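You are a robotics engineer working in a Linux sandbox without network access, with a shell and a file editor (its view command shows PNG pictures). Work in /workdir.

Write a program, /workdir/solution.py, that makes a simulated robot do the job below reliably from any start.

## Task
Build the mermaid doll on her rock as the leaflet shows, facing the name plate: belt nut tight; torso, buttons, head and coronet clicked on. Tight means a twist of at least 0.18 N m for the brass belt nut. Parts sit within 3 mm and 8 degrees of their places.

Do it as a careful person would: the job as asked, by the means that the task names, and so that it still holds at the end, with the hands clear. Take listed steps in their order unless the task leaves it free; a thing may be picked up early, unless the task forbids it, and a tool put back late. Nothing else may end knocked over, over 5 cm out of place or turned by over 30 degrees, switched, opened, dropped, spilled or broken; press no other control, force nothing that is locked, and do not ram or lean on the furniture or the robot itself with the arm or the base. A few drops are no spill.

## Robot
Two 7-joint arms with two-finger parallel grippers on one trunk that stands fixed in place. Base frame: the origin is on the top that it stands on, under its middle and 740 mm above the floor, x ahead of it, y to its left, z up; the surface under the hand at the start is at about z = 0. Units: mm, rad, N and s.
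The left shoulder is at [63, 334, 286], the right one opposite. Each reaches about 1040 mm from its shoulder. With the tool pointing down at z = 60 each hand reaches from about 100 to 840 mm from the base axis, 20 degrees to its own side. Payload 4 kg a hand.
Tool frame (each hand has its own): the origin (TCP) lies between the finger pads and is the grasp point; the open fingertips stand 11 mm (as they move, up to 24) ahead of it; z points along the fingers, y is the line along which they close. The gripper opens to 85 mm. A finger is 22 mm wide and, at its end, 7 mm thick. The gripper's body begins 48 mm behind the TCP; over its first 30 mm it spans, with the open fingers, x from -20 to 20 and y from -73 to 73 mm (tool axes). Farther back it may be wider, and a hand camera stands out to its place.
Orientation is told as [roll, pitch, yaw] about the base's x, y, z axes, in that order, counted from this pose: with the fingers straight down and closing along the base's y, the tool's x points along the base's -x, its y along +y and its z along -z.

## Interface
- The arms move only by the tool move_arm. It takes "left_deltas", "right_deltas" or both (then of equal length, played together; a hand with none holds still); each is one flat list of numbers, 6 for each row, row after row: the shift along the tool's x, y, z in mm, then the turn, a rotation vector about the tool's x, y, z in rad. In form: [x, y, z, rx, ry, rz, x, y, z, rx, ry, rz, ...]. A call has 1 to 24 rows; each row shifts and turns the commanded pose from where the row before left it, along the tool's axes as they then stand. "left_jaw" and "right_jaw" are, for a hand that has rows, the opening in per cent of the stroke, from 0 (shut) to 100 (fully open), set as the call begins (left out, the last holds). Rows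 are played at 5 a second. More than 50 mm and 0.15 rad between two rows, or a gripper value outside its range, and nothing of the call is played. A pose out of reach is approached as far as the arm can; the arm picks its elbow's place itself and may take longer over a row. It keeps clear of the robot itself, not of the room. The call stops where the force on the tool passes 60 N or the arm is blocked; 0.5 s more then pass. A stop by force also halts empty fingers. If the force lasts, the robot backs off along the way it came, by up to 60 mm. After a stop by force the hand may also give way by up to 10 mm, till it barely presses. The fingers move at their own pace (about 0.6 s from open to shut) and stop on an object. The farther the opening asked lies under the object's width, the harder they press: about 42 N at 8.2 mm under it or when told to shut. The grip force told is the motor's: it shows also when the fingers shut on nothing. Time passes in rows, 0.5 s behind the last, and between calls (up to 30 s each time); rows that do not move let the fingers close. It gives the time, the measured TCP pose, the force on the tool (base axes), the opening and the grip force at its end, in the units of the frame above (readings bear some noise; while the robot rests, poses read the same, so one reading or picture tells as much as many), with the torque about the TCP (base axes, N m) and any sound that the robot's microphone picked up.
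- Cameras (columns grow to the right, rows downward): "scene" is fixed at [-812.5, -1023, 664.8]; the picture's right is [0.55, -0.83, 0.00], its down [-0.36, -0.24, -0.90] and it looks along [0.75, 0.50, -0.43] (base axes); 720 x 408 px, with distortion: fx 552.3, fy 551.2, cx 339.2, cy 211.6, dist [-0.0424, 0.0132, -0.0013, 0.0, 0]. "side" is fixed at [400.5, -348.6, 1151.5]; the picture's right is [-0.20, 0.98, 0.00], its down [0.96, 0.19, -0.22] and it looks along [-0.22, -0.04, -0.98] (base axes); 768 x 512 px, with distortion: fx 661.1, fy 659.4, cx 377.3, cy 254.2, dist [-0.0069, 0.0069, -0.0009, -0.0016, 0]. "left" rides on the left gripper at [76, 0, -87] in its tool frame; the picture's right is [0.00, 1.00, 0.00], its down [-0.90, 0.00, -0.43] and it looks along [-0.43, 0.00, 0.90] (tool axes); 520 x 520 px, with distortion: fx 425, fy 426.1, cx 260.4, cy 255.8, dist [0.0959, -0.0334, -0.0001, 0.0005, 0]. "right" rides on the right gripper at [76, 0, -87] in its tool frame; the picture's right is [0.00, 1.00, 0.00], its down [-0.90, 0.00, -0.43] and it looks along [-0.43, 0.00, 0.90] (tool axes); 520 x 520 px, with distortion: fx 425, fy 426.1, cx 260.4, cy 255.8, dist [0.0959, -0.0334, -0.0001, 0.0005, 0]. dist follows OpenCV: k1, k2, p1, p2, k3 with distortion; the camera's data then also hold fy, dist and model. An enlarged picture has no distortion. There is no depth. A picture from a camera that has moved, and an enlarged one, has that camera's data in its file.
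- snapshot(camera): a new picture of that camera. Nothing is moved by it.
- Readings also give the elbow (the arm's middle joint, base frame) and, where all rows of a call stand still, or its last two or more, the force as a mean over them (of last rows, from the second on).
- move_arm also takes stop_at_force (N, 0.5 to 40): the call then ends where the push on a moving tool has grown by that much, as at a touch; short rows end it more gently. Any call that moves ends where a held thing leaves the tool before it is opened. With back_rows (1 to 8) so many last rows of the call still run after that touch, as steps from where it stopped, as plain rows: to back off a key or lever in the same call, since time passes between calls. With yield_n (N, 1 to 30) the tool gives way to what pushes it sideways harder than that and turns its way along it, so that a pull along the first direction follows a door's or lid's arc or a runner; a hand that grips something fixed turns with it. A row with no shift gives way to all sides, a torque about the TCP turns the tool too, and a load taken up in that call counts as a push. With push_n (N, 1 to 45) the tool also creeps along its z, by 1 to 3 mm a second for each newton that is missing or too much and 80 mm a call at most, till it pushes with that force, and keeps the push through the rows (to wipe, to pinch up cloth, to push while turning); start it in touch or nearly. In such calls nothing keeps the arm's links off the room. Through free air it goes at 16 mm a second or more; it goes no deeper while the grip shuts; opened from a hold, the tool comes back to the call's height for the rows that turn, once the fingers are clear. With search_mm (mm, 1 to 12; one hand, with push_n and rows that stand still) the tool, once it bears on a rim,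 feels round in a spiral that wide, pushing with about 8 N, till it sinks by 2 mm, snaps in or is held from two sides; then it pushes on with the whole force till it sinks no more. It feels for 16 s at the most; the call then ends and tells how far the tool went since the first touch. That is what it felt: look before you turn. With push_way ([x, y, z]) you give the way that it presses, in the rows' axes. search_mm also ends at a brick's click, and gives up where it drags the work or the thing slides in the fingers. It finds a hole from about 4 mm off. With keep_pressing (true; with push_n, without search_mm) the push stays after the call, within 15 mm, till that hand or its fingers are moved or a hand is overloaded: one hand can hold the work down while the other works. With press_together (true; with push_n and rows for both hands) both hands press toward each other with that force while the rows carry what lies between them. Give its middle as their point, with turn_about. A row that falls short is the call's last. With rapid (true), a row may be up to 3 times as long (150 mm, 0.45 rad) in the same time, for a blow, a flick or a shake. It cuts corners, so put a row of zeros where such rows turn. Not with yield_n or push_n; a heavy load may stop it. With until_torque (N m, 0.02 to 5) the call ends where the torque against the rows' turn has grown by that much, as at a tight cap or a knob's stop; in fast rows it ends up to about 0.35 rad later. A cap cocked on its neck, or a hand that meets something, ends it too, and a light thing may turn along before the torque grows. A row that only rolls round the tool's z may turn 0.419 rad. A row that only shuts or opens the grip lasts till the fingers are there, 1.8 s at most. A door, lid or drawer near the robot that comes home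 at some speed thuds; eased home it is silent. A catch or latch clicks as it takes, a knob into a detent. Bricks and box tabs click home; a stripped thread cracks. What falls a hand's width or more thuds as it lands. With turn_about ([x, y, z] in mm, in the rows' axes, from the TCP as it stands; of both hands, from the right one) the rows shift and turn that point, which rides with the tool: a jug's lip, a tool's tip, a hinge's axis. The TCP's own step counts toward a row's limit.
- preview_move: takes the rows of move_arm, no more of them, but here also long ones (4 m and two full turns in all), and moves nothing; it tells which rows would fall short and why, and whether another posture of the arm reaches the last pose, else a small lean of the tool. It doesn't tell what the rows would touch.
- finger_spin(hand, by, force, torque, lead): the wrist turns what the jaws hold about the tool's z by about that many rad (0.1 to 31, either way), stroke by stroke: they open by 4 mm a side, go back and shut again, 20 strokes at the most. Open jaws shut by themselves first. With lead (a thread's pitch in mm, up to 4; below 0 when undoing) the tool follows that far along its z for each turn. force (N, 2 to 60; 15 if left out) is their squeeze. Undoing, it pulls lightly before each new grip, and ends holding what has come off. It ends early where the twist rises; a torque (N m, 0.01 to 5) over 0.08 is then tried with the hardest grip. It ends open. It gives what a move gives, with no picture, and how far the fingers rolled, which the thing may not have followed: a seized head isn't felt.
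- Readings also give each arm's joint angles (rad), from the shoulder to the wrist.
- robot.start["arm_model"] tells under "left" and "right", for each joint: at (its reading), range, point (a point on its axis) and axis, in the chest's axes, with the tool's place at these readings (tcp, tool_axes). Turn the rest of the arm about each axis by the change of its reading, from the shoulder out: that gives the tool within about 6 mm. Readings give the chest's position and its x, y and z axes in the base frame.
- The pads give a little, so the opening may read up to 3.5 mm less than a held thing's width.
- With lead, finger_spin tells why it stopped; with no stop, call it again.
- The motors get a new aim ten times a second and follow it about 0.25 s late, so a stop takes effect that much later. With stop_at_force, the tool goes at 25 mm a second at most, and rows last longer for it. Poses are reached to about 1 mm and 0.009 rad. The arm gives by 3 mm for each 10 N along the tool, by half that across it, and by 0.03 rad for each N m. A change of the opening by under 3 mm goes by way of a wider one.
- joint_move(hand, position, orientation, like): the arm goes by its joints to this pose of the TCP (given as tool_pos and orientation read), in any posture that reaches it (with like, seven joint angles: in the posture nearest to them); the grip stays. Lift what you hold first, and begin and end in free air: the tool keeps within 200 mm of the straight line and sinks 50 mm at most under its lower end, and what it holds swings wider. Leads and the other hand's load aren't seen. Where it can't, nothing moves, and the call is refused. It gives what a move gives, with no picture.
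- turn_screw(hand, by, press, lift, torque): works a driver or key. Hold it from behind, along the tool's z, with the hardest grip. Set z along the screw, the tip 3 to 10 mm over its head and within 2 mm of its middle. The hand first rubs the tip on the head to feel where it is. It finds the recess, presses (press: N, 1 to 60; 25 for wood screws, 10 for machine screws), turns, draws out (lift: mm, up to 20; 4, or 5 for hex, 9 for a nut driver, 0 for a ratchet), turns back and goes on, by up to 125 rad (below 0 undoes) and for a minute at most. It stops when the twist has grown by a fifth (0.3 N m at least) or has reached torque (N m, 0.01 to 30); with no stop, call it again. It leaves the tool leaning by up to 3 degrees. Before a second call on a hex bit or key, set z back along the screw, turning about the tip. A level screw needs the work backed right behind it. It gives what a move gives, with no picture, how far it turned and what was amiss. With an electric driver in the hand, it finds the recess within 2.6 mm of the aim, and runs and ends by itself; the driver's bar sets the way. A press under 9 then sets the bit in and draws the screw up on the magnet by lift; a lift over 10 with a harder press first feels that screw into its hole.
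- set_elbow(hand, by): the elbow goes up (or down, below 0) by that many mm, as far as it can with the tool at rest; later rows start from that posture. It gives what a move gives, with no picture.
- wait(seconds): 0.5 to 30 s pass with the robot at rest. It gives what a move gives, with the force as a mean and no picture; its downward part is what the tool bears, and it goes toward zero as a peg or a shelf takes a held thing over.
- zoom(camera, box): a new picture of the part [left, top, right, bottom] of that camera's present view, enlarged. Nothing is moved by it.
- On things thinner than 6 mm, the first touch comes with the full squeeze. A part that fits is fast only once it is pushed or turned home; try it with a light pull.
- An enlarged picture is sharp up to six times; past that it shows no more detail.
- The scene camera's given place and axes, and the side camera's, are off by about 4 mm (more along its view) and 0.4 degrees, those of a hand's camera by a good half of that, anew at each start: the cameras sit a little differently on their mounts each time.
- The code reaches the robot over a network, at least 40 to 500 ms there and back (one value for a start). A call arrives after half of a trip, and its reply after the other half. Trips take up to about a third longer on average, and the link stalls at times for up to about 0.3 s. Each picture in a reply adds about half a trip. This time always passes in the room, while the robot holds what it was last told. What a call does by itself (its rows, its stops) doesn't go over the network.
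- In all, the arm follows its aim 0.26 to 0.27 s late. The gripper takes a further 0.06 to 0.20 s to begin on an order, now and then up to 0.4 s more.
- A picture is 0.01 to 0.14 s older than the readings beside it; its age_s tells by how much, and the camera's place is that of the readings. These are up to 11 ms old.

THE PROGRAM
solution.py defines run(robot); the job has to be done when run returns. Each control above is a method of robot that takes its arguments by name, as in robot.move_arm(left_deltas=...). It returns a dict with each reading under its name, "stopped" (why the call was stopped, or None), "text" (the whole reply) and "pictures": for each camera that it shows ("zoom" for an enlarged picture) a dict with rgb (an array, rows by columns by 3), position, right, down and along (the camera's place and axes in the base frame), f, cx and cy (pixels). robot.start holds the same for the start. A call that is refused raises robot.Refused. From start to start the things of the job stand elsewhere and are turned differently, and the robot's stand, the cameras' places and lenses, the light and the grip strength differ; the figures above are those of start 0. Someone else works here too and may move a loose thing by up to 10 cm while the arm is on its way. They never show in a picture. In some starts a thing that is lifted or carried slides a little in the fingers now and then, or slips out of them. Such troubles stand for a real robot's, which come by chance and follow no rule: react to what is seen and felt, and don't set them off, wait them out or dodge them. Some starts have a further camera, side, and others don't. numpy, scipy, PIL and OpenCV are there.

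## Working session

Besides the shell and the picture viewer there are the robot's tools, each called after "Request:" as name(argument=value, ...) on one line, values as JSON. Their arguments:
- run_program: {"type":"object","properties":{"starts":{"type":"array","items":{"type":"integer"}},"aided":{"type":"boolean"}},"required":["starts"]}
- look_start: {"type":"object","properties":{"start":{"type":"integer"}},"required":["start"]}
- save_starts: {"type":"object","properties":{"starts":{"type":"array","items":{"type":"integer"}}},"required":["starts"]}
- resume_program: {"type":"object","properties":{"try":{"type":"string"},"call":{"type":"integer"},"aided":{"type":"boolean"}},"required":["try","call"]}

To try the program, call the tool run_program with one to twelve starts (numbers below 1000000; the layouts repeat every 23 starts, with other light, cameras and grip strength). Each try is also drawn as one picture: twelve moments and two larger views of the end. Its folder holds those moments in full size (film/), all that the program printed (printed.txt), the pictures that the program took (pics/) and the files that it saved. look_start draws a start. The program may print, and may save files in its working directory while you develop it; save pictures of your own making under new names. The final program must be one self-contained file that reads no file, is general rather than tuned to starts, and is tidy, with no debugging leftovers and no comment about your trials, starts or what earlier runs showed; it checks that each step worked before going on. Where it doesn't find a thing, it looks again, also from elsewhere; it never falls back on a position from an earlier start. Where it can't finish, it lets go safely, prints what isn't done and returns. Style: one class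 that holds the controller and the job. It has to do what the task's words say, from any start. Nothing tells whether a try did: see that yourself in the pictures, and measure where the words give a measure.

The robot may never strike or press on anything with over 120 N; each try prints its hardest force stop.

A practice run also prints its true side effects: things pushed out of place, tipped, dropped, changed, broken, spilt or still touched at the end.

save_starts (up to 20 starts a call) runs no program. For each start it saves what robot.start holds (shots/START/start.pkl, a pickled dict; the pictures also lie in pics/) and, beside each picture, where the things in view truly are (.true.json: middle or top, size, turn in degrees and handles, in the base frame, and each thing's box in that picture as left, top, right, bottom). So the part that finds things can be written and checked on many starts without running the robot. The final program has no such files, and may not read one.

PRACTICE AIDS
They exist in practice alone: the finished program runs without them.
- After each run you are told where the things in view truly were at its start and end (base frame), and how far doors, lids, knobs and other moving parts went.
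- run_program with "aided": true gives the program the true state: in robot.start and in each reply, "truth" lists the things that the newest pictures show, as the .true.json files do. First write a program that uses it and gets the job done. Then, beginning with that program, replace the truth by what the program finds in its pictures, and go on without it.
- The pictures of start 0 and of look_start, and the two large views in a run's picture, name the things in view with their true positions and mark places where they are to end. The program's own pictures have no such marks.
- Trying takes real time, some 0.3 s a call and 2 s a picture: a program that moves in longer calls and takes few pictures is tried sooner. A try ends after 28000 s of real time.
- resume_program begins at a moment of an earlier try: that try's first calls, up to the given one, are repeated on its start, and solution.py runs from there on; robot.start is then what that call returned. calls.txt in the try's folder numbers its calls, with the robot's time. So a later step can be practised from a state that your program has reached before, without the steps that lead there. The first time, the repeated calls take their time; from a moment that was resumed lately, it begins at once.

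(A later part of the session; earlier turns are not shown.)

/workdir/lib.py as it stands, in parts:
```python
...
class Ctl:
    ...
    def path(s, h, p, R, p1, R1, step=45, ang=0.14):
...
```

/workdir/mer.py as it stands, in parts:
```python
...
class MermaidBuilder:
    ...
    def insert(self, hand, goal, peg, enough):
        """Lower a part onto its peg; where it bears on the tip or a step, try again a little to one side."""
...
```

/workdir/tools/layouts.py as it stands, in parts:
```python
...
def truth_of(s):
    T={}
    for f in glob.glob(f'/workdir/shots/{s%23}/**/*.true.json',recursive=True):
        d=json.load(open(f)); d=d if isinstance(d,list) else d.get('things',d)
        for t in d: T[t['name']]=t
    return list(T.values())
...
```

```bash
cd /workdir && cat tools/devrun.py tools/exp2.py tools/layouts.py tools/refit.py tools/vv.py; cat ld; cat build.py; cat dev.py; ls runs
```

```text
"""Development wrapper: logs to log.txt, keeps pictures and states."""
import os; os.environ['OMP_NUM_THREADS']=os.environ['OPENBLAS_NUM_THREADS']='1'
import sys; sys.path.insert(0,'/workdir'); sys.path.insert(0,'/workdir/tools')
import shutil,time,pickle,traceback,re,inspect
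shutil.copy('/workdir/mer.py','mer_used.py'); sys.path.insert(0,os.getcwd())
from mer_used import *
import mer_used
cv2.setNumThreads(1)
np.set_printoptions(precision=1,suppress=True,linewidth=200)
STATE=('poses','load','missing','taken','fitted','mounted','fast','room','aim','hand','mount','white','failed')
class Dev(MermaidBuilder):
    def __init__(s,robot):
        if 'left_tool_pos' not in robot.start: robot.start.update(robot.wait(seconds=0.5))
        if not all(h in robot.start.get('pictures',{}) for h in HANDS): robot.start['pictures']={h:robot.snapshot(camera=h)['pictures'][h] for h in HANDS}
        super().__init__(robot); s.n=0; s.k=0; s.t0=time.time(); s.f=open('log.txt','w'); os.makedirs('v',exist_ok=True); s.tag='survey'; s.truth={}
        mer_used.print=lambda *a:(s.log(*a),print(*a) if not str(a[0]).startswith('Setback') else None)
    def log(s,*a): print('[%d %.0fs]'%(s.n,s.readings.get('time',0)),*a,file=s.f,flush=True)
    def call(s,control,**a):
        r=super().call(control,**a); s.n+=1; who=[f.function for f in inspect.stack(0)[1:5] if f.function not in('move','rise','call','check','jaws')][:1]
        for t in r.get('truth') or []: s.truth[t['name']]=t
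        if control not in('zoom','snapshot'):
            ex={k:v for k,v in r.items() if v is not None and not k.startswith(('left_','right_','chest','stopped','left joints','right joints')) and k not in('text','time','pictures','truth','stops so far')}
            st=(r.get('stopped') or '').replace('the force on the tool changed by as much as was asked','FORCE').split('; the commanded')[0]
            if st or ex or control=='finger_spin': s.log('  ',who,control,st[:160],ex or '','F',s.force(s.hand),'w %.1f z %.1f'%(s.opening(s.hand),s.tool(s.hand)[2,3]))
        return r
    def make_view(s,hand,picture):
        v=super().make_view(hand,picture); s.k+=1; v['k']=s.k
        d=dict(picture); d['rgb']=cv2.imencode('.jpg',picture['rgb'],[1,95])[1]
        pickle.dump(dict(hand=hand,picture=d,opening=s.opening(hand),tag=s.tag,state={k:getattr(s,k) for k in STATE}|{'load':{h:l and tuple(l) for h,l in s.load.items()}},truth=s.readings.get('truth')),open('v/%03d.pkl'%s.k,'wb'))
        return v
    def fit(s,*a,**k):
        m=super().fit(*a,**k); s.last=m; s.scores=getattr(s,'scores',[])[-5:]+[m.score]; return m
    def d(s,a,b): 
        t=s.untwist(np.linalg.inv(s.upright(a))@b)-s.untwist(np.linalg.inv(s.upright(a))@a); return str(t*[1,1,1,57.3,57.3,57.3])
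    def examine(s,hand,name,guess,doubt,turns):
        m,v=super().examine(hand,name,guess,doubt,turns); s.log(' examine #%d'%s.k,hand[0],name,'%.2f'%m.score,m.pose[:3,3],'%.0f'%s.yaw_of(m.pose),'d',s.d(guess,m.pose)); return m,v
    def recognise(s,hand,view,name):
        super().recognise(hand,view,name)
        if name in('rock','tray'): s.log(' recognise',name,name in s.poses,np.array(getattr(s,'scores',[]))*100)
    def calibrate(s,hand):
        super().calibrate(hand); s.log(' calibrate',hand,'%.2f'%s.last.score,s.untwist(s.mount[hand])*[1,1,1,1e3,1e3,1e3],s.poses['rock'][:2,3],'%.1f'%s.yaw_of(s.poses['rock']))
    def grasp(s,name,c,*a):
        s.log(' grasp',name,c.hand,'cost %.0f tilt %.0f w %d lean %.0f'%(c.cost,np.degrees(np.arcsin(-((s.poses[name]@c.grip)[2,0]))),c.width,s.lean_of(s.poses[name])),*a); super().grasp(name,c,*a)
    def set_down(s,hand):
        n=s.load[hand].name; s.log(' SET_DOWN',n); super().set_down(hand); P=s.poses.get(n,s.missing[n]); s.log(' set',P[:3,3],'lean %.0f'%s.lean_of(P),n in s.poses)
    def slide(s,name):
        r=super().slide(name); s.log(' SLIDE',name,r); return r
    def turn_part(s,name,t): s.log(' TURN_PART',name,'%.1f'%t); super().turn_part(name,t)
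    def recognise_lying(s,hand,view,name):
        t=time.process_time(); k=view['k']; super().recognise_lying(hand,view,name); P=s.poses.get(name)
        s.log(' LYING #%d-%d'%(k,s.k),name,'none' if P is None else '%s lean %.0f'%(s.middle(name,P),s.lean_of(P)),np.array(s.scores)*100,'cpu %.0f'%(time.process_time()-t),s.told(name))
    def told(s,name):
        from layouts import NAMES
        return [(t['centre'],t['yaw'],t.get('size')) for k,t in s.truth.items() if NAMES.get(k,k)==name]
    def jaws(s,hand,o):
        z=s.aim[hand][2,3]; super().jaws(hand,o); s.log(' jaws %.0f: w %.1f grip %.0f dz %.1f'%(o,s.opening(hand),s.readings[hand+'_grasp_force'],s.tool(hand)[2,3]-z),s.force(hand))
    def travel(s,hand,goal,opening=None):
        super().travel(hand,goal,opening)
        if not s.is_upright(hand): s.log(' NOT UPRIGHT',hand,np.array(s.readings[hand+'_joint angles']),s.posture(hand,s.tool(hand)))
    def arrive(s,hand,goal,reply):
        try: super().arrive(hand,goal,reply)
        except Setback: s.log(' short',goal[:3,3],s.tool(hand)[:3,3],np.array(s.readings[hand+'_joint angles']),s.posture(hand,goal),reply['text'][:300]); raise
    def see_load(s,hand,free=False):
        a=s.load[hand].pose; v=super().see_load(hand,free); b=s.load[hand].pose; T=v['tool']@b; n=s.load[hand].name
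        e=np.r_[(b-a)[:3,3],np.degrees(s.untwist(b@np.linalg.inv(a))[3:])]
        rel=(T[:3,3]-s.seat(n)[:3,3]) if PARTS[n].host in s.poses and not free else ''
        s.log(' load #%d'%s.k,'%.2f/%.2f'%tuple(s.scores[-2:]),e,'w %.1f'%s.opening(hand),'to seat',rel); return v
    def see_doll(s,hand,*w):
        a=s.poses['rock']
        try: super().see_doll(hand,*w)
        finally: s.log(' doll #%d %.2f'%(s.k,s.last.score),s.d(a,s.last.pose))
    def see_peg(s,hand,name):
        h=PARTS[name].host; a=s.poses[h]; super().see_peg(hand,name); s.log(' peg #%d'%s.k,np.array(s.scores[-2:])*100,s.d(a,s.poses[h]))
    def lower(s,hand,goal,peg):
        r=super().lower(hand,goal,peg); s.log(' lower left %.1f of %d'%(r,peg),'F',s.force(hand)); return r
    def press(s,hand,name):
        z=s.tool(hand)[2,3]; super().press(hand,name); s.log(' press',name in s.fast,'dz %.1f'%(s.tool(hand)[2,3]-z))
    def push_down(s,name): s.log(' PUSH_DOWN',name); super().push_down(name)
    def turn_fin(s,t): s.log(' TURN_FIN %.1f'%t); super().turn_fin(t)
    def choose_poke(s,*a,**k):
        h,t=super().choose_poke(*a,**k); s.log(' poke',h,'tilt %.0f'%np.degrees(np.arcsin(-t[2,0]))); return h,t
    def inspect(s,name):
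        try: r=super().inspect(name)
        except Setback: s.log(' inspect #%d'%s.k,np.array(s.scores)*100); raise
        s.log(' INSPECT #%d'%s.k,name,'%.2f'%max(s.scores[-1:]),'height %.1f lean %.1f turn %.1f'%(r[0],s.lean_of(s.poses[name]),r[1]),'xy',(s.poses[name]-s.seat(name))[:2,3]); return r
    def add(s,name):
        s.tag=name; s.save(name); s.log('==',name,'real %.0f cpu %.0f'%(time.time()-s.t0,time.process_time())); super().add(name)
    def save(s,tag):
        pickle.dump(({k:getattr(s,k) for k in STATE}|{'load':{h:l and tuple(l) for h,l in s.load.items()}},s.n),open('state_%s_%d.pkl'%(tag.replace(' ','_'),s.n),'wb'))
    def restore(s,path):
        st,s.n=pickle.load(open(path,'rb')); s.__dict__.update(st); s.load={h:l and Load(*l) for h,l in s.load.items()}
        if 'mounted' not in st:
            s.mounted=list(s.fitted)
            for n in s.fitted[4:]: s.poses[n]=s.seat(n)
    cap=3; tmax=1e9
    def survey(s):
        if not s.fitted: super().survey()
    def attempt(s,step,*a):
        return True if a and a[0] in s.fitted else super().attempt(step,*a)
    def recover(s,*a):
        super().recover(*a); s.cap-=1
        if s.cap<0: raise Quit()
    def search(s,*names):
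        s.log(' search',names); t=s.tmax; s.tmax=min(t,s.readings['time']+200)
        try: super().search(*names)
        finally: s.tmax=t
    def snapshot(s,hand):
        if s.readings['time']>s.tmax: raise Quit()
        return super().snapshot(hand)
class Quit(Exception): pass
def go(robot,cls=Dev,cap=3,state=None):
    s=cls(robot); s.cap=cap
    try:
        if state: s.restore(state)
        s.build()
    except Quit: s.log('QUIT'); print('quit at',s.tag)
    except Exception: s.log(traceback.format_exc()); print(traceback.format_exc()[-400:])
    s.log('END real %.0f cpu %.0f'%(time.time()-s.t0,time.process_time()))

class Lenient(Dev):
    """Goes on after failures and takes side pictures of the upper parts."""
    def build(s):
        if not s.fitted: s.attempt(s.survey)
        for name in PARTS:
            if name in s.fitted: continue
            s.inspections=0
            for k in range(3):
                try: s.add(name); break
                except Setback as e:
                    s.log('Setback:',e); MermaidBuilder.recover(s)
                    if 'ENOUGH' in str(e): break
            if s.load[s.hand]:
                s.log('GIVE UP holding',name)
                try: s.park(s.hand)
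                except Setback: pass
                s.jaws(s.hand,85); s.load[s.hand]=None
            if name not in s.fitted:
                print('FAILED',name); s.fitted.append(name)
                if name in ('torso','head','nut') and name not in s.mounted:
                    s.poses[name]=s.seat(name); s.mounted.append(name)
            if name in ('left button','head','coronet') and s.extra: s.pictures()
        for h in HANDS: s.attempt(s.park,h)
    extra=True
    def pictures(s):
        top=s.carry(s.poses['rock'],[0,0,225]); V=[p for c,t,p in s.viewpoints(s.hand,top,230,(15,30)) if c<6]
        if not V: return
        ang=np.array([s.posture(s.hand,p)[6] for p in V])
        for a in np.linspace(ang.min(),ang.max(),3):
            try: s.travel(s.hand,V[np.abs(ang-a).argmin()],85); s.close_up(s.hand,top[None],70); s.log(' side #%d'%s.k)
            except Setback as e: s.log('side',e)
    def inspect(s,name):
        s.inspections+=1
        if s.inspections>3: raise Setback('ENOUGH')
        return super().inspect(name)
    def search(s,*names):
        s.log(' search',names); s.until=s.readings['time']+(200 if s.tag=='survey' else 45); MermaidBuilder.search(s,*names)
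    def snapshot(s,hand):
        if s.readings['time']>s.until: raise Setback('search time')
        return MermaidBuilder.snapshot(s,hand)
"""Partial jobs and drop tests; the plan is chosen by the start's first reading."""
from devrun import *
import glob
def which(robot):
    best=[]
    for f in glob.glob('/workdir/shots/*/start.pkl'):
        d=pickle.load(open(f,'rb')); best.append((np.linalg.norm(np.array(d['left_tool_pos'])-robot.start['left_tool_pos'])+np.linalg.norm(np.array(d['right_tool_pos'])-robot.start['right_tool_pos']),int(f.split('/')[-2])))
    return min(best)[1]
SHORT={n.replace('right ','r').replace('left ','l').split()[0]:n for n in PARTS}
class Exp(Lenient):
    plans={}; limit=1300; dropping=None
    def build(s):
        k=which(s.robot); plan=s.plans[k].split(); s.log('PLAN',k,plan); s.rng=np.random.default_rng(k+s.seed)
        s.attempt(s.survey)
        for word in plan:
            name=SHORT[word.strip('!-')]; s.dropping=word.count('!'); s.only=word.endswith('-'); s.inspections=0; ok=False
            if s.readings['time']>s.limit: print('no time for',word); break
            s.deadline=s.readings['time']+420
            for k in range(6+s.dropping):
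                try: s.add(name); ok=True; break
                except Setback as e:
                    s.log('Setback:',e); MermaidBuilder.recover(s)
                    if 'ONLY' in str(e): ok=True; break
                    if 'ENOUGH' in str(e) or 'search time' in str(e) or s.readings['time']>s.deadline: break
            if s.load[s.hand]:
                try: s.set_down(s.hand)
                except Setback as e: s.log('Setback:',e); MermaidBuilder.recover(s)
            if s.load[s.hand]: s.jaws(s.hand,85); s.load[s.hand]=None
            if not ok:
                print('FAILED',name); s.log('FAILED',name)
                if name in ('torso','head') and name not in s.mounted: break
            if name in ('coronet',) and s.extra: s.pictures()
        for h in HANDS: s.attempt(s.park,h)
    seed=0
    def lower(s,*a):
        if s.readings['time']>s.deadline: raise Setback('ENOUGH time')
        return super().lower(*a)
    def search(s,*names):
        s.log(' search',names); s.until=s.readings['time']+(200 if s.tag=='survey' else 110); MermaidBuilder.search(s,*names)
    def put(s,hand):
        name=s.load[hand].name
        if s.dropping:
            s.dropping-=1
            a,b=s.missing[name][:3,3],s.poses['rock'][:3,3]; share=s.rng.uniform(0.1,0.8); p=a+(b-a)*share; p[2]=0
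            z=s.rng.uniform(130,280); way=(b-a)*[1,1,0]; way*=40/np.linalg.norm(way)
            V=[(3*np.linalg.norm(s.untwist(np.linalg.inv(s.aim[hand])@P)[3:])+c,k,P) for k,(c,t,P) in enumerate(s.viewpoints(hand,p,z+110,(0,-12,-25)))]
            P=min(V)[2]; P=s.shifted(P,np.r_[p[:2]-P[:2,3],0]) if s.gap(hand,s.shifted(P,np.r_[p[:2]-P[:2,3],0]),60,s.obstacles(),1)>20 else P
            s.travel(hand,P); ok=s.is_free(hand,[s.shifted(P,way)],60,s.obstacles(),15)
            s.log(' DROP',name,'at',P[:3,3],ok)
            s.move(hand,s.shifted(P,way*ok),step=14,opening=s.opening(hand)+6,rest=1); s.jaws(hand,0)
            raise Setback('dropped on purpose')
        if s.only:
            s.set_down(hand); raise Setback('ONLY')
        super().put(hand)
import sys; sys.path.insert(0,'/workdir')
from mer import *
import glob,json,pickle,os
NAMES={'white sea urchin':'urchin','orange starfish':'starfish','felt seaweed':'seaweed','red coral':'coral','pink tail fin':'fin','yellow hip frill':'frill','brass belt nut':'nut','display rock':'rock','red yarn wig':'wig','doll torso':'torso','pearl necklace':'necklace','right doll arm':'right arm','left doll arm':'left arm'}
class Fake:
    start={h+k:[0.,0,0] for h in HANDS for k in ('_tool_pos','_orientation')}
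    class Refused(Exception): pass
def truth_of(s):
    T={}
    for f in glob.glob(f'/workdir/shots/{s%23}/**/*.true.json',recursive=True):
        d=json.load(open(f)); d=d if isinstance(d,list) else d.get('things',d)
        for t in d: T[t['name']]=t
    return list(T.values())
def poses_from(M,truth):
    P={}
    for t in truth:
        n=NAMES.get(t['name'],t['name'])
        if n not in M.clouds: continue
        pts=np.vstack([p['points'] for p in M.shapes[n]]); mid=(pts.min(0)+pts.max(0))/2
        if n=='rock': mid=np.array([0,0,88.])
        F=M.frame(*t['centre'],t['yaw'])@M.frame(*-mid)
        if abs(F[2,3])<2: F[2,3]=0
        P[n]=F
    return P
def layout(M,s):
    P=poses_from(M,truth_of(s))
    P['tray']=P['necklace']@M.frame(*-np.array(ON_TRAY['necklace'])); P['tray'][2,3]=0
    for n,p in ON_TRAY.items(): P[n]=P['tray']@M.frame(*p)
    return P
def full_layout(M,s):
    P=layout(M,s)
    for f in glob.glob('/workdir/runs/015_start*/shots.pkl'):
        if int(f.split('start')[1].split('/')[0])%23==s%23: P.update({k:v for k,v in poses_from(M,pickle.load(open(f,'rb'))[1]).items() if k not in P})
    return P
if __name__=='__main__':
    import time
    M=MermaidBuilder(Fake)
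    for s in map(int,sys.argv[1:]):
        M.poses=full_layout(M,s); M.room=M.poses['rock']; t0=time.time(); row=[]
        def txt(c): return f"{c.hand[0].upper()}{np.degrees(np.arcsin(-(c.grip[2,0]))):.0f}{'v' if c.width==67 else ''}/{c.cost:.0f}".replace('-0','').replace('L0','L').replace('R0','R')
        for n,p in list(PARTS.items())[:int(os.environ.get('N',20))]:
            if n not in M.poses: row.append(n+' ?'); M.poses[n]=M.seat(n); continue
            c=M.choose(n,M.poses[n]); pre=''
            if not c or c.cost>36:
                c2,P=M.choose_slide(n)
                if c2: pre='SLIDE %s %.0f>'%(txt(c2),np.linalg.norm(P[:2,3]-M.poses[n][:2,3])); M.hand=c2.hand; c=M.choose(n,P)
            if c: M.hand=c.hand; row.append(f"{n.replace('right ','r').replace('left ','l')[:3]}:{pre}{txt(c)}")
            else: row.append(n.upper()+'!!')
            M.poses[n]=M.seat(n)
        print(s,' '.join(row),'%.0fs'%(time.time()-t0),flush=True)
"""Refits a part's model to the close-ups of dev runs. Floats in the entries are free, ints are fixed."""
import sys; sys.path.insert(0,'/workdir/tools')
from vv import *
import re
def getp(e): return [x for a in e for x in getp(a)] if isinstance(e,(list,tuple)) else [e] if isinstance(e,float) else []
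def setp(e,it): return type(e)(setp(a,it) for a in e) if isinstance(e,(list,tuple)) else float(next(it)) if isinstance(e,float) else e
def gather(name,runs='*',least=0.33):
    """Views of a standing part: (view, pose, others, whether the yaw is the true one)."""
    out=[]; per=PARTS[name].period if name in PARTS else 360
    for f in sorted(glob.glob(f'/workdir/runs/{runs}_start*/log.txt')):
        run=f.split('/')[-2]
        if not os.path.isdir(f'/workdir/runs/{run}/v'): continue
        for l in open(f):
            m=re.search(r'examine #(\d+) \w %s ([\d.]+) \[(.*?)\] (\S+)'%name,l); i=re.search(r'INSPECT #(\d+) %s ([\d.]+) height (\S+) lean (\S+) turn (\S+)'%name,l)
            if m and float(m[2])>least: v=vload(run,int(m[1])); T=M.frame(*map(float,m[3].split()),float(m[4]))
            elif i and abs(float(i[3]))<4: v=vload(run,int(i[1])); T=M.turned(M.seat(name),float(i[5]))
            else: continue
            P=poses_from(M,v['truth'] or []); true=name in P and bool(per)
            if true: T=M.turned(T,M.wrap(M.yaw_of(P[name])-M.yaw_of(T),per))
            out.append((v,T,M.company(v,name),true))
    return out
def refit(data,ent,spans=(3,2,1.5,1,1,0.8,0.8),sig=2.0,free=(0.5,0.5,0.15,0.1,0.1,0.4)):
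    p0=np.array(getp(ent)); n=len(p0); nv=len(data); x=np.zeros(n+6*nv); R=np.repeat([1,np.pi/180],3)
    sp=np.r_[np.broadcast_to(sig,n),np.concatenate([np.r_[free[:5],free[5] if d[3] else 3]*R for d in data])]
    def pts(p): return [q for c,*e in setp(ent,iter(p0+p)) for q in M.solid(*e)]
    for span in spans:
        sh=M.shape(setp(ent,iter(p0+x[:n]))); P=pts(x[:n]); off=np.cumsum([0]+[len(p) for p in P]); P=np.vstack(P)
        dP=np.array([(np.vstack(pts(x[:n]+e*0.01))-P)/0.01 for e in np.eye(n)]); rows=[];O=[];Wt=[];K=[]
        for k,(v,T0,others,_) in enumerate(data):
            T=T0@M.twist(x[n+6*k:n+6*k+6]); L=M.outline(v,sh,T,others)
            if len(L['points'])<4: continue
            wh,w=M.edges(v,L,span); src=L['source']; a=off[src[:,0].astype(int)]+src[:,1].astype(int); b=off[src[:,0].astype(int)]+src[:,2].astype(int); t=src[:,3:]
            seen=M.carry(v['inverse']@T,L['points']); pull=np.c_[L['normals'],-(L['normals']*seen[:,:2]).sum(1)/seen[:,2]]*v['f']/seen[:,2:]/L['scale']
            pl=pull@v['inverse'][:3,:3]@T[:3,:3]; J=np.zeros((len(a),len(x)),np.float32)
            J[:,:n]=((dP[:,a]*(1-t)+dP[:,b]*t)*pl).sum(-1).T; J[:,n+6*k:n+6*k+6]=np.c_[pl,np.cross(L['points'],pl)]
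            rows.append(J);O.append(wh/L['scale']);Wt.append(w);K.append(np.full(len(a),k))
        J,O,Wt,K=map(np.concatenate,(rows,O,Wt,K)); st=np.zeros(len(x)); J=J.astype(float)
        for s in np.maximum(np.array([.6,.5,.4,.3,.25])*span,0.2):
            be=Wt*np.exp(-.5*((O-(J@st)[:,None])/s)**2); tot=be.sum(1); tr=tot/(tot+.25)/s**2/6; aim=(be*O).sum(1)/(tot+1e-9)
            st=np.linalg.solve((J.T*tr)@J+np.diag(sp**-2.*np.r_[np.full(n,3),np.ones(6*nv)]),J.T@(tr*aim)-x/sp**2)
        x+=st
    sc=(Wt*np.exp(-.5*((O-(J@st)[:,None])/.3)**2)).max(1)
    print('scores',np.array([sc[K==k].mean()*100 for k in set(K)]).round())
    return setp(ent,iter((p0+x[:n]).round(1))),[d[1]@M.twist(x[n+6*k:n+6*k+6]) for k,d in enumerate(data)]
def look(data,ent,poses,size=300,n=5,top=15):
    sh=M.shape(ent); ims=[]
    for (v,_,others,_),T in list(zip(data,poses))[::max(1,-(-len(data)//top))]:
        px=M.project(v,M.carry(T,np.vstack([p['points'] for p in sh]))); ims.append(overlay(v,[(sh,T)],size,others,crop=((px.min(0)+px.max(0))/2,np.ptp(px,axis=0).max()*0.6)))
    sheet(ims,n)
"""Loads the pictures (v/NNN.pkl) of a dev run, with the program's state at that moment."""
import sys; sys.path.insert(0,'/workdir'); sys.path.insert(0,'/workdir/tools')
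from offline import *
def vload(run,k):
    f=glob.glob(f'/workdir/runs/{run}')[0] if '_' in str(run) else None
    d=pickle.load(open(f'{f}/v/{k:03d}.pkl','rb')); p=dict(d['picture']); p['rgb']=cv2.imdecode(p['rgb'],1)
    M.__dict__.update(d['state']); M.load={h:l and Load(*l) for h,l in M.load.items()}
    M.readings[d['hand']+'_opening']=d['opening']; v=M.make_view(d['hand'],p); v['name']='%s #%d %s'%(run[:3]+'/'+run.split('start')[1],k,d['tag']); v['truth']=d['truth']; v['raw']=p['rgb']
    return v
def known(v):
    P=dict(M.poses); l=M.load[v['side']]
    if l: P[l.name]=v['tool']@l.pose
    return P
if __name__=='__main__':
    a=sys.argv[1:]; n=int(a.pop(0)); size=int(a.pop(0)); ims=[]; ov=False
    for x in a:
        if x=='o': ov=True
        elif x=='n': ov=False
        elif '_' in x: run=x
        else:
            ks=range(int(x.split('-')[0]),int(x.split('-')[-1])+1)
            for k in ks:
                v=vload(run,k); ims.append(overlay(v,M.company(v) if ov else [],size))
    sheet(ims,n)
def settle(**aims):
    """Readings that fit the aims."""
    M.aim.update(aims)
    for h in HANDS:
        T=M.aim[h]; M.readings[h+'_tool_pos']=T[:3,3]; M.readings[h+'_orientation']=Rotation.from_matrix((T@POINTING_DOWN)[:3,:3]).as_euler('xyz')
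        q=M.posture(h,T); M.readings[h+'_joint angles']=np.zeros(7) if q is None else q; M.readings.setdefault(h+'_opening',85.)
def tilt_of(T): return np.degrees(np.arcsin(-T[2,0]))
#!/bin/bash
# ld RUN from [to]: very compact log, repeated lines dropped
W=${W:-170} ./lc "$@" | grep -v -E "stops so far|examine.* d \[|SLIDE .* False|dropped on purpose|\['put'\]|  *search \(" | sed -E 's/ real [0-9]+ cpu [0-9]+//; s/ tail section//g; s/\.0\b//g; s/, \[[0-9, ]*\]\)\]$/)]/' | awk '{k=$0; sub(/^\[[^]]*\] */,"",k); if(k==p1||k==p2||k==p3){next} print; p3=p2; p2=p1; p1=k}'
import glob,sys
src=''.join(open(f).read() for f in sorted(glob.glob('/workdir/src/[0-9]*.py')))
open('/workdir/mer.py','w').write(src)
if len(sys.argv)>1: open('/workdir/solution.py','w').write(src)
import sys; sys.path.insert(0,'/workdir')
from lib import *
import mer
from mer import *
M=MermaidBuilder.__new__(MermaidBuilder)
HE=np.array([1.2,-4.0,-1.2,-2.2e-3,-0.5e-3,-2.5e-3]); W=np.array([150,135,118.])
def sview(n,run='009_start1',he=HE):
    d=pickle.load(open(f'/workdir/runs/{run}/{n}.pkl','rb')); v=M.make_view(d,M.camera_pose(d)@M.twist(he),W); v['raw']=d['rgb']; v['given']=M.camera_pose(d); v['name']=n; return v
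def overlay(v,things,size=400,others=(),crop=None):
    im=np.clip(v['rgb']*170,0,255).astype(np.uint8)[...,::-1].copy(); o=np.zeros(2)
    if crop is not None:
        c,r=crop; o=c-r; k=size/(2*r); im=cv2.warpAffine(im,np.array([[k,0,-k*o[0]],[0,k,-k*o[1]]]),(size,size),flags=cv2.INTER_CUBIC)
    else: k=size/im.shape[1]; im=cv2.resize(im,None,fx=k,fy=k,interpolation=cv2.INTER_AREA); o=o+0.5/k-0.5
    for i,(p,T) in enumerate(things):
        for u in M.outline(v,p,T,[t for j,t in enumerate(things) if j!=i]+list(others))['pixels']:
            cv2.circle(im,tuple(np.round((u-o)*k*16).astype(int)),12,(0,255,0),-1,cv2.LINE_AA,4)
    cv2.putText(im,v.get('name',''),(3,12),0,0.45,(0,255,255),1)
    return im
def sheet(ims,n,out='/tmp/g.png'):
    ims=list(ims)
    while len(ims)%n: ims.append(np.zeros_like(ims[0]))
    cv2.imwrite(out,np.vstack([np.hstack(ims[i:i+n]) for i in range(0,len(ims),n)]))
003_start1
004_start1
005_start1
006_start1
007_start1
008_start1
009_start1
010_start1
011_start1
012_start1
013_start1
014_start1
014_start24
015_start100
015_start101
015_start102
015_start103
015_start104
015_start105
015_start106
015_start107
015_start112
015_start114
015_start115
015_start117
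016_start1
016_start2
017_start1
017_start2
018_start2
019_start1
019_start2
019_start22
019_start5
020_start5
021_start5
022_start1
022_start2
022_start22
022_start5
023_start1
024_start1
025_start1
025_start17
025_start2
025_start4
025_start7
025_start9
026_start1
026_start10
026_start16
026_start18
026_start2
026_start6
026_start8
026_start9
```

```bash
cd /workdir && grep -l "== wig" runs/026*/log.txt; for r in $(grep -l "== wig" runs/026*/log.txt | cut -d/ -f2); do echo "--- $r"; ./ld $r '== wig' | head -40; done
```

```text
runs/026_start1/log.txt
runs/026_start16/log.txt
runs/026_start2/log.txt
--- 026_start1
[241 651s] == wig
[241 651s] grasp wig left cost 8 tilt -0 w 56 lean 0
[260 700s] lower 3.7
[265 705s] INSPECT #110 wig 0.74 height 3.4 lean 1.7 turn -1.1 xy [-0.1 -0.3]
[265 705s] PUSH_DOWN wig
[265 705s] poke left tilt -0
[267 720s] ['push_down'] row 15: FORCE F [-0.4 -0.1 0.8] w 12.7 z 297.3
[272 724s] INSPECT #112 wig 0.72 height 2.8 lean 0.6 turn -3.5 xy [-0.5 -0.2]
[272 724s] PUSH_DOWN wig
[272 724s] poke left tilt -0
[274 738s] ['push_down'] row 15: FORCE F [ 0.2 -0.2 0 ] w 12.9 z 297.1
[279 742s] INSPECT #114 wig 0.60 height 2.8 lean 0 turn -4.9 xy [-0.1 0.6]
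[279 742s] TURN_PART wig 4.9
[279 742s] grasp wig left cost 10 tilt -0 w 56 lean 0 4
[289 764s] Setback: ENOUGH
[290 766s] FAILED wig
[290 766s] == coronet
[290 766s] grasp coronet left cost 2 tilt 0 w 20 lean 0
[301 798s] SET_DOWN coronet
[306 825s] set [ 1.2 -178.4 0 ] lean 0 True
[306 825s] grasp coronet left cost 2 tilt -0 w 20 lean 0
[320 888s] set [ 2.2 -178. 0 ] lean 0 True
[329 922s] SET_DOWN coronet
[334 948s] set [ 2.6 -180.8 0 ] lean 0 True
[334 948s] grasp coronet left cost 2 tilt -0 w 20 lean 0
[346 1006s] ['set_down'] row 15: FORCE F [-0.3 0.4 -0.8] w 20.4 z 26.1
[348 1010s] set [ 3.5 -180 0 ] lean 0 True
[357 1050s] SET_DOWN coronet
[362 1081s] set [ 3.7 -181. 0 ] lean 0 True
[362 1081s] Setback: there is no free grip on the coronet
[363 1082s] == coronet
[363 1082s] grasp coronet left cost 2 tilt -0 w 20 lean 0
[372 1120s] SET_DOWN coronet
[377 1149s] set [ 1.8 -179.6 0 ] lean 0 True
[391 1216s] set [ 1.7 -180.2 0 ] lean 0 True
[391 1216s] grasp coronet left cost 2 tilt -0 w 20 lean 0
[400 1246s] SET_DOWN coronet
[403 1265s] ['set_down'] row 15: FORCE F [0.8 1.6 0.7] w 20.4 z 25.1
[405 1269s] set [ 2.4 -179.8 0 ] lean 0 True
[405 1269s] grasp coronet left cost 2 tilt -0 w 20 lean 0
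--- 026_start16
[132 364s] == wig
[132 364s] grasp wig left cost 8 tilt -0 w 56 lean 0
[144 392s] DROP wig at [233.5 -44.4 198.8] True
[155 430s] LYING #56-60 wig [288.9 -28.2 29.6] lean 126 [47.8 35.1 40.7 39.9 33.2 40.3] cpu 27 [([289, -27, 33], 161)]
[155 430s] grasp wig left cost 5 tilt 0 w 56 lean 126
[164 451s] SET_DOWN wig
[166 456s] NOT UPRIGHT left [ 0.7 1.1 -0.5 1.2 -0.3 0.7 1.4] [ 0.9 1. 0 1.2 -0.9 0.9 1.8]
[169 464s] set [ 318.7 -357.3 29.9] lean 87 False
[180 510s] LYING #65-69 wig [ 332.4 -334.9 23.8] lean 91 [34.8 33.7 37.7 33.5 27.2 30 ] cpu 25 [([333, -332, 24], 148)]
[180 510s] grasp wig right cost 64 tilt 0 w 56 lean 91
[196 547s] Setback: the right arm finds no way there
[196 547s] == wig
[211 564s] SET_DOWN wig
[217 583s] set [125.7 157.4 30.3] lean 86 False
[217 583s] FAILED wig
[217 583s] == coronet
[217 583s] grasp coronet left cost 8 tilt -0 w 20 lean 0
[231 623s] DROP coronet at [ 139.9 -104.7 187.2] True
[237 629s] LYING #89-90 coronet none [ 0 9. 18.5 19.9 13.6 11.9] cpu 6 []
[247 667s] LYING #91-95 coronet [305.3 197.8 7.1] lean 0 [30.9 24.8 31. 28.9 23.4 26.1] cpu 12 []
[247 667s] Setback: there is no free grip on the coronet
[248 698s] == coronet
[253 853s] FAILED coronet
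[255 856s] side #96
[259 866s] side #97
[263 876s] side #98
--- 026_start2
[291 768s] == wig
[291 768s] grasp wig right cost 7 tilt -0 w 56 lean 0
[310 814s] lower 19.9 4.9
[318 827s] INSPECT #124 wig 0.72 height 3.8 lean 0.8 turn 4.2 xy [-0.1 0.1]
[318 827s] PUSH_DOWN wig
[318 827s] poke right tilt -0
[319 835s] NOT UPRIGHT right [-1.4 -0.3 -0.5 2. -0.1 1.4 -0.4] [-0.7 -0.3 0 2. 0 1.4 -0.7]
[320 839s] ['push_down'] row 14: FORCE F [-0.7 0.8 0.6] w 12.5 z 297.4
[327 848s] INSPECT #126 wig 0.69 height 3.2 lean 0.3 turn 3.1 xy [-0.1 0.1]
[327 848s] PUSH_DOWN wig
[327 848s] poke right tilt -0
[329 860s] ['push_down'] row 16: FORCE F [-0.1 -0.6 0.1] w 13.2 z 297.4
[334 864s] INSPECT #128 wig 0.69 height 3.5 lean 0.6 turn 2.3 xy [0 0.1]
[334 864s] PUSH_DOWN wig
[334 864s] poke right tilt -0
[336 875s] ['push_down'] row 13: FORCE F [ 1.4 -0.4 1.3] w 12.7 z 297.4
[338 878s] Setback: ENOUGH
[339 879s] FAILED wig
[339 879s] == coronet
[339 879s] grasp coronet right cost 2 tilt 0 w 20 lean 0
[350 905s] SET_DOWN coronet
[353 935s] ['set_down'] row 15: FORCE F [0.9 0.4 1.1] w 20.1 z 24.3
[355 940s] set [ 66.3 -867.9 0 ] lean 0 True
[355 940s] grasp coronet right cost 2 tilt -0 w 20 lean 0
[364 974s] SET_DOWN coronet
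[367 1002s] ['set_down'] row 15: FORCE F [0.4 0.4 0.8] w 20.9 z 25.6
[369 1007s] set [ 63.2 -868.3 0 ] lean 0 True
[369 1007s] grasp coronet right cost 2 tilt -0 w 20 lean 0
[378 1046s] SET_DOWN coronet
[381 1078s] ['set_down'] row 15: FORCE F [0 0.6 0.7] w 20.7 z 24.6
[383 1082s] set [ 63.9 -867.2 0 ] lean 0 True
[383 1082s] grasp coronet right cost 2 tilt -0 w 20 lean 0
[392 1119s] SET_DOWN coronet
[395 1148s] ['set_down'] row 15: FORCE F [-0.4 -0.5 0 ] w 20.9 z 26.2
[397 1153s] set [ 61.6 -866.8 0 ] lean 0 True
[397 1153s] grasp coronet right cost 2 tilt -0 w 20 lean 0
[406 1189s] SET_DOWN coronet
[409 1217s] ['set_down'] row 15: FORCE F [ 0.4 -0.6 0.4] w 20.9 z 25.1
[411 1221s] set [ 62.4 -866.6 0 ] lean 0 True
[411 1221s] Setback: there is no free grip on the coronet
```

```bash
cd /workdir && cat > /tmp/a.py <<'E'
import sys; sys.path.insert(0,'/workdir/tools')
from layouts import *
for t in truth_of(1):
    if 'wig' in t['name'] or 'arm' in t['name'] or 'neck' in t['name']: print(t)
E
python3 /tmp/a.py; python3 tools/vv.py 4 380 026_start1 o 110 112 114 026_start2 124 126 128 026_start16 96 97
```

```text
{'name': 'right doll arm', 'centre': [325.0, -118.0, 53.0], 'size': [32.0, 52.0, 65.0], 'yaw': -111.0, 'tilt': 4, 'foot_top_z': [19.0, 87.0]}
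{'name': 'left doll arm', 'centre': [299.0, -186.0, 53.0], 'size': [32.0, 52.0, 65.0], 'yaw': -111.0, 'tilt': 4, 'foot_top_z': [19.0, 87.0]}
{'name': 'pearl necklace', 'centre': [160.0, -110.0, 12.0], 'size': [27.0, 27.0, 7.0], 'yaw': -111.0, 'tilt': 0, 'foot_top_z': [8.0, 15.0]}
{'name': 'red yarn wig', 'centre': [222.0, -191.0, 47.0], 'size': [54.0, 50.0, 60.0], 'yaw': -111.0, 'tilt': 0, 'foot_top_z': [17.0, 77.0]}
```

View /tmp/g.png

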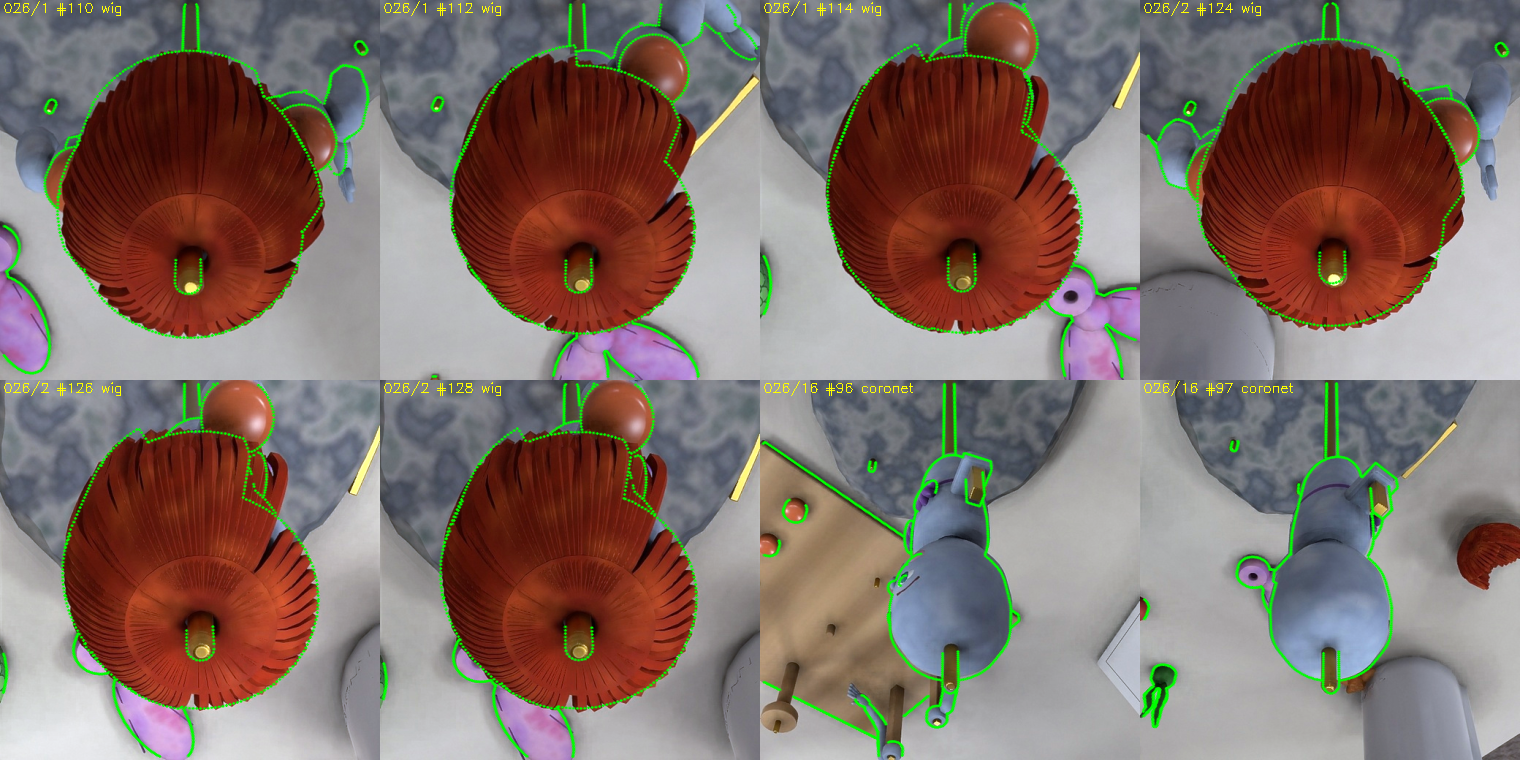

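```bash
cd /workdir && for r in runs/02[56]*; do grep -H -E "wig" $r/log.txt | grep -E "examine|INSPECT|LYING" | sed -E 's/runs\///; s/\/log.txt//' | cut -c1-130; done; grep -A12 "grasp wig" runs/026_start1/log.txt | grep load | cut -c1-140;  grep -A12 "grasp wig" runs/026_start2/log.txt | grep load | cut -c1-140
```

```text
025_start1:[842 2013s]  examine #307 l wig 0.74 [ 220.4 -190.7   75.4] -110 d [ 1.4  0.4  0.4 -1.  -1.7  1.7]
025_start1:[844 2018s]  examine #308 l wig 0.76 [ 221.6 -190.8   75.8] -110 d [-0.3  1.2  0.4 -0.9 -0.5 -0.2]
025_start1:[867 2064s]  examine #318 l wig 0.44 [396.   79.8  -0. ] 94 d [ 1.5  2.6 -0.   0.  -0.  -1.7]
025_start17:[862 1873s]  examine #315 l wig 0.75 [ 203.3 -177.    75.4] -94 d [-1.1 -0.3  0.4 -0.9 -2.   2.9]
025_start17:[864 1877s]  examine #316 l wig 0.77 [ 204.2 -177.    75.8] -95 d [-0.1  0.9  0.4 -0.8 -0.4 -1.1]
025_start17:[887 1919s]  examine #326 l wig 0.34 [409.5 135.1  -0. ] 152 d [-5.8 -5.4 -0.   0.   0.  -4.1]
025_start2:[870 1992s]  examine #312 r wig 0.75 [ 171.7 -782.8   75.5] -107 d [ 0.4 -1.   0.5 -0.7 -0.6 -0.1]
025_start2:[872 1996s]  examine #313 r wig 0.77 [ 172.6 -782.7   76. ] -105 d [-0.3  0.7  0.5 -0.8 -1.   1.6]
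025_start2:[895 2044s]  examine #323 r wig 0.42 [ 327.1 -519.6    0. ] 89 d [ -2.   3.   0.  -0.   0. 173.]
025_start4:[1069 2178s]  examine #383 l wig 0.75 [ 207.  -180.    75.3] -113 d [ 0.5  0.1  0.3 -0.8 -1.   0.3]
025_start4:[1071 2182s]  examine #384 l wig 0.79 [ 207.9 -180.1   75.5] -113 d [-0.2  0.9  0.2 -1.2 -0.7  0.9]
025_start4:[1094 2222s]  examine #394 l wig 0.42 [398.6  94.    0. ] -170 d [ 4.   3.3  0.  -0.   0.  82. ]
025_start7:[881 1804s]  examine #317 l wig 0.77 [ 140.6 -172.6   75.3] -114 d [-1.1 -0.5  0.3 -1.1 -1.5 11.2]
025_start7:[883 1808s]  examine #318 l wig 0.79 [ 141.7 -172.7   75.6] -114 d [-0.3  1.   0.3 -1.5 -0.8 -0.1]
025_start7:[906 1846s]  examine #328 l wig 0.40 [392.6  30.9  -0. ] -13 d [ 8.3 -0.4 -0.  -0.  -0.  -1.3]
025_start9:[893 1986s]  examine #322 l wig 0.76 [ 270.7 -222.8   75.3] -101 d [ 0.1  1.2  0.3 -0.9 -1.5  1.6]
025_start9:[895 1990s]  examine #323 l wig 0.77 [ 271.9 -222.6   75.8] -100 d [-0.4  1.   0.5 -0.9 -0.8  0.7]
025_start9:[918 2035s]  examine #333 l wig 0.40 [389.9  33.7   0. ] 4 d [ 5.5 -3.2  0.   0.  -0.   4.3]
026_start1:[245 666s]  examine #102 l wig 0.75 [ 220.9 -190.3   75.4] -109 d [ 0.3 -0.2  0.4 -1.  -2.   2.3]
026_start1:[247 670s]  examine #103 l wig 0.78 [ 221.8 -190.4   75.6] -110 d [-0.2  0.9  0.3 -1.2 -0.  -1.2]
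026_start1:[265 705s]  INSPECT #110 wig 0.74 height 3.4 lean 1.7 turn -1.1 xy [-0.1 -0.3]
026_start1:[272 724s]  INSPECT #112 wig 0.72 height 2.8 lean 0.6 turn -3.5 xy [-0.5 -0.2]
026_start1:[279 742s]  INSPECT #114 wig 0.60 height 2.8 lean 0.0 turn -4.9 xy [-0.1  0.6]
026_start1:[281 748s]  examine #115 l wig 0.66 [278.3 101.  269.2] -100 d [ 0.2 -1.4  0.7  0.4 -2.2  3.3]
026_start1:[283 754s]  examine #116 l wig 0.70 [278.7 100.9 270. ] -100 d [ 0.   0.4  0.8 -0.2 -0.4  0.3]
026_start16:[136 377s]  examine #53 l wig 0.75 [ 186.9 -187.9   75.5] -119 d [-0.3  0.4  0.5 -1.3 -1.6  1.2]
026_start16:[138 382s]  examine #54 l wig 0.79 [ 188.  -188.1   75.8] -118 d [-0.4  1.1  0.4 -1.2 -0.7  1.1]
026_start16:[151 402s]  examine #57 l wig 0.00 [ 186.  -187.8   75. ] -119 d [ 0.  -0.4 -0.  -0.1 -0.1  0.7]
026_start16:[155 430s]  LYING #56-60 wig [288.9 -28.2  29.6] lean 126 [47.8 35.1 40.7 39.9 33.2 40.3] cpu 27 [([289.0, -27.0, 33.0
026_start16:[157 438s]  examine #61 l wig 0.59 [278.1 -47.6  16.5] 144 d [-0.5 -0.9  0.1 -2.3  2.9  4. ]
026_start16:[159 442s]  examine #62 l wig 0.62 [278.  -47.6  16.6] 145 d [ 0.   0.1  0.1 -1.1  1.7  0.5]
026_start16:[176 485s]  examine #66 r wig 0.00 [ 185.7 -187.9   75. ] -120 d [ 0.3 -0.6  0.  -0.2 -0.1 -0.1]
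026_start16:[180 510s]  LYING #65-69 wig [ 332.4 -334.9   23.8] lean 91 [34.8 33.7 37.7 33.5 27.2 30. ] cpu 25 [([333.0, -332.0, 2
026_start16:[184 527s]  examine #70 r wig 0.62 [ 318.7 -356.6   26.7] 145 d [ 1.1 -0.6  0.5  0.   0.  -2. ]
026_start16:[186 531s]  examine #71 r wig 0.58 [ 318.6 -355.9   27.1] 142 d [ 0.5 -0.6  0.4  0.7 -0.2 -1.7]
026_start2:[295 784s]  examine #115 r wig 0.76 [ 172.8 -781.5   75.4] -105 d [-1.  -0.1  0.4 -0.8 -1.5  2.2]
026_start2:[297 788s]  examine #116 r wig 0.78 [ 173.7 -781.6   75.9] -104 d [-0.1  1.   0.5 -1.  -0.6  0.9]
026_start2:[318 827s]  INSPECT #124 wig 0.72 height 3.8 lean 0.8 turn 4.2 xy [-0.1  0.1]
026_start2:[327 848s]  INSPECT #126 wig 0.69 height 3.2 lean 0.3 turn 3.1 xy [-0.1  0.1]
026_start2:[334 864s]  INSPECT #128 wig 0.69 height 3.5 lean 0.6 turn 2.3 xy [0.  0.1]
[250 675s]  load #104 0.72/0.75 [-0.5 -0.2 -0.1 -0.1 -0.1 -1.3] w 53.5 to seat 
[257 688s]  load #107 0.77/0.79 [ 0.2 -0.   0.   0.  -0.3 -0.1] w 53.5 to seat [ 0.4 -0.5 81.1]
[259 694s]  load #108 0.74/0.76 [ 0.2  0.   0.   0.  -0.4 -0. ] w 53.5 to seat [ 0.4 -0.2 19.8]
[286 758s]  load #117 0.60/0.73 [ 3.4 -0.3 -2.5 -0.2 -3.8 -0.8] w 53.5 to seat 
[300 793s]  load #117 0.78/0.78 [ 0.8 -0.3  0.  -0.3 -0.3 -1.5] w 53.7 to seat 
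[307 806s]  load #120 0.69/0.79 [ 0.1  0.  -1.1  0.1 -3.4 -0.8] w 53.7 to seat [ 2.3  1.9 82.2]
[309 811s]  load #121 0.77/0.77 [-0.   0.   0.   0.  -0.1  0. ] w 53.7 to seat [-1.1 -3.  20.2]
[312 816s]  load #122 0.76/0.77 [ 0.   0.   0.   0.  -0.   0.1] w 53.7 to seat [-0.   0.7 22.7]
```

```bash
cd /workdir && python3 tools/vv.py 4 380 026_start1 o 102 103 104 107 026_start16 59 61 69 70
```

```text
(no output)
```

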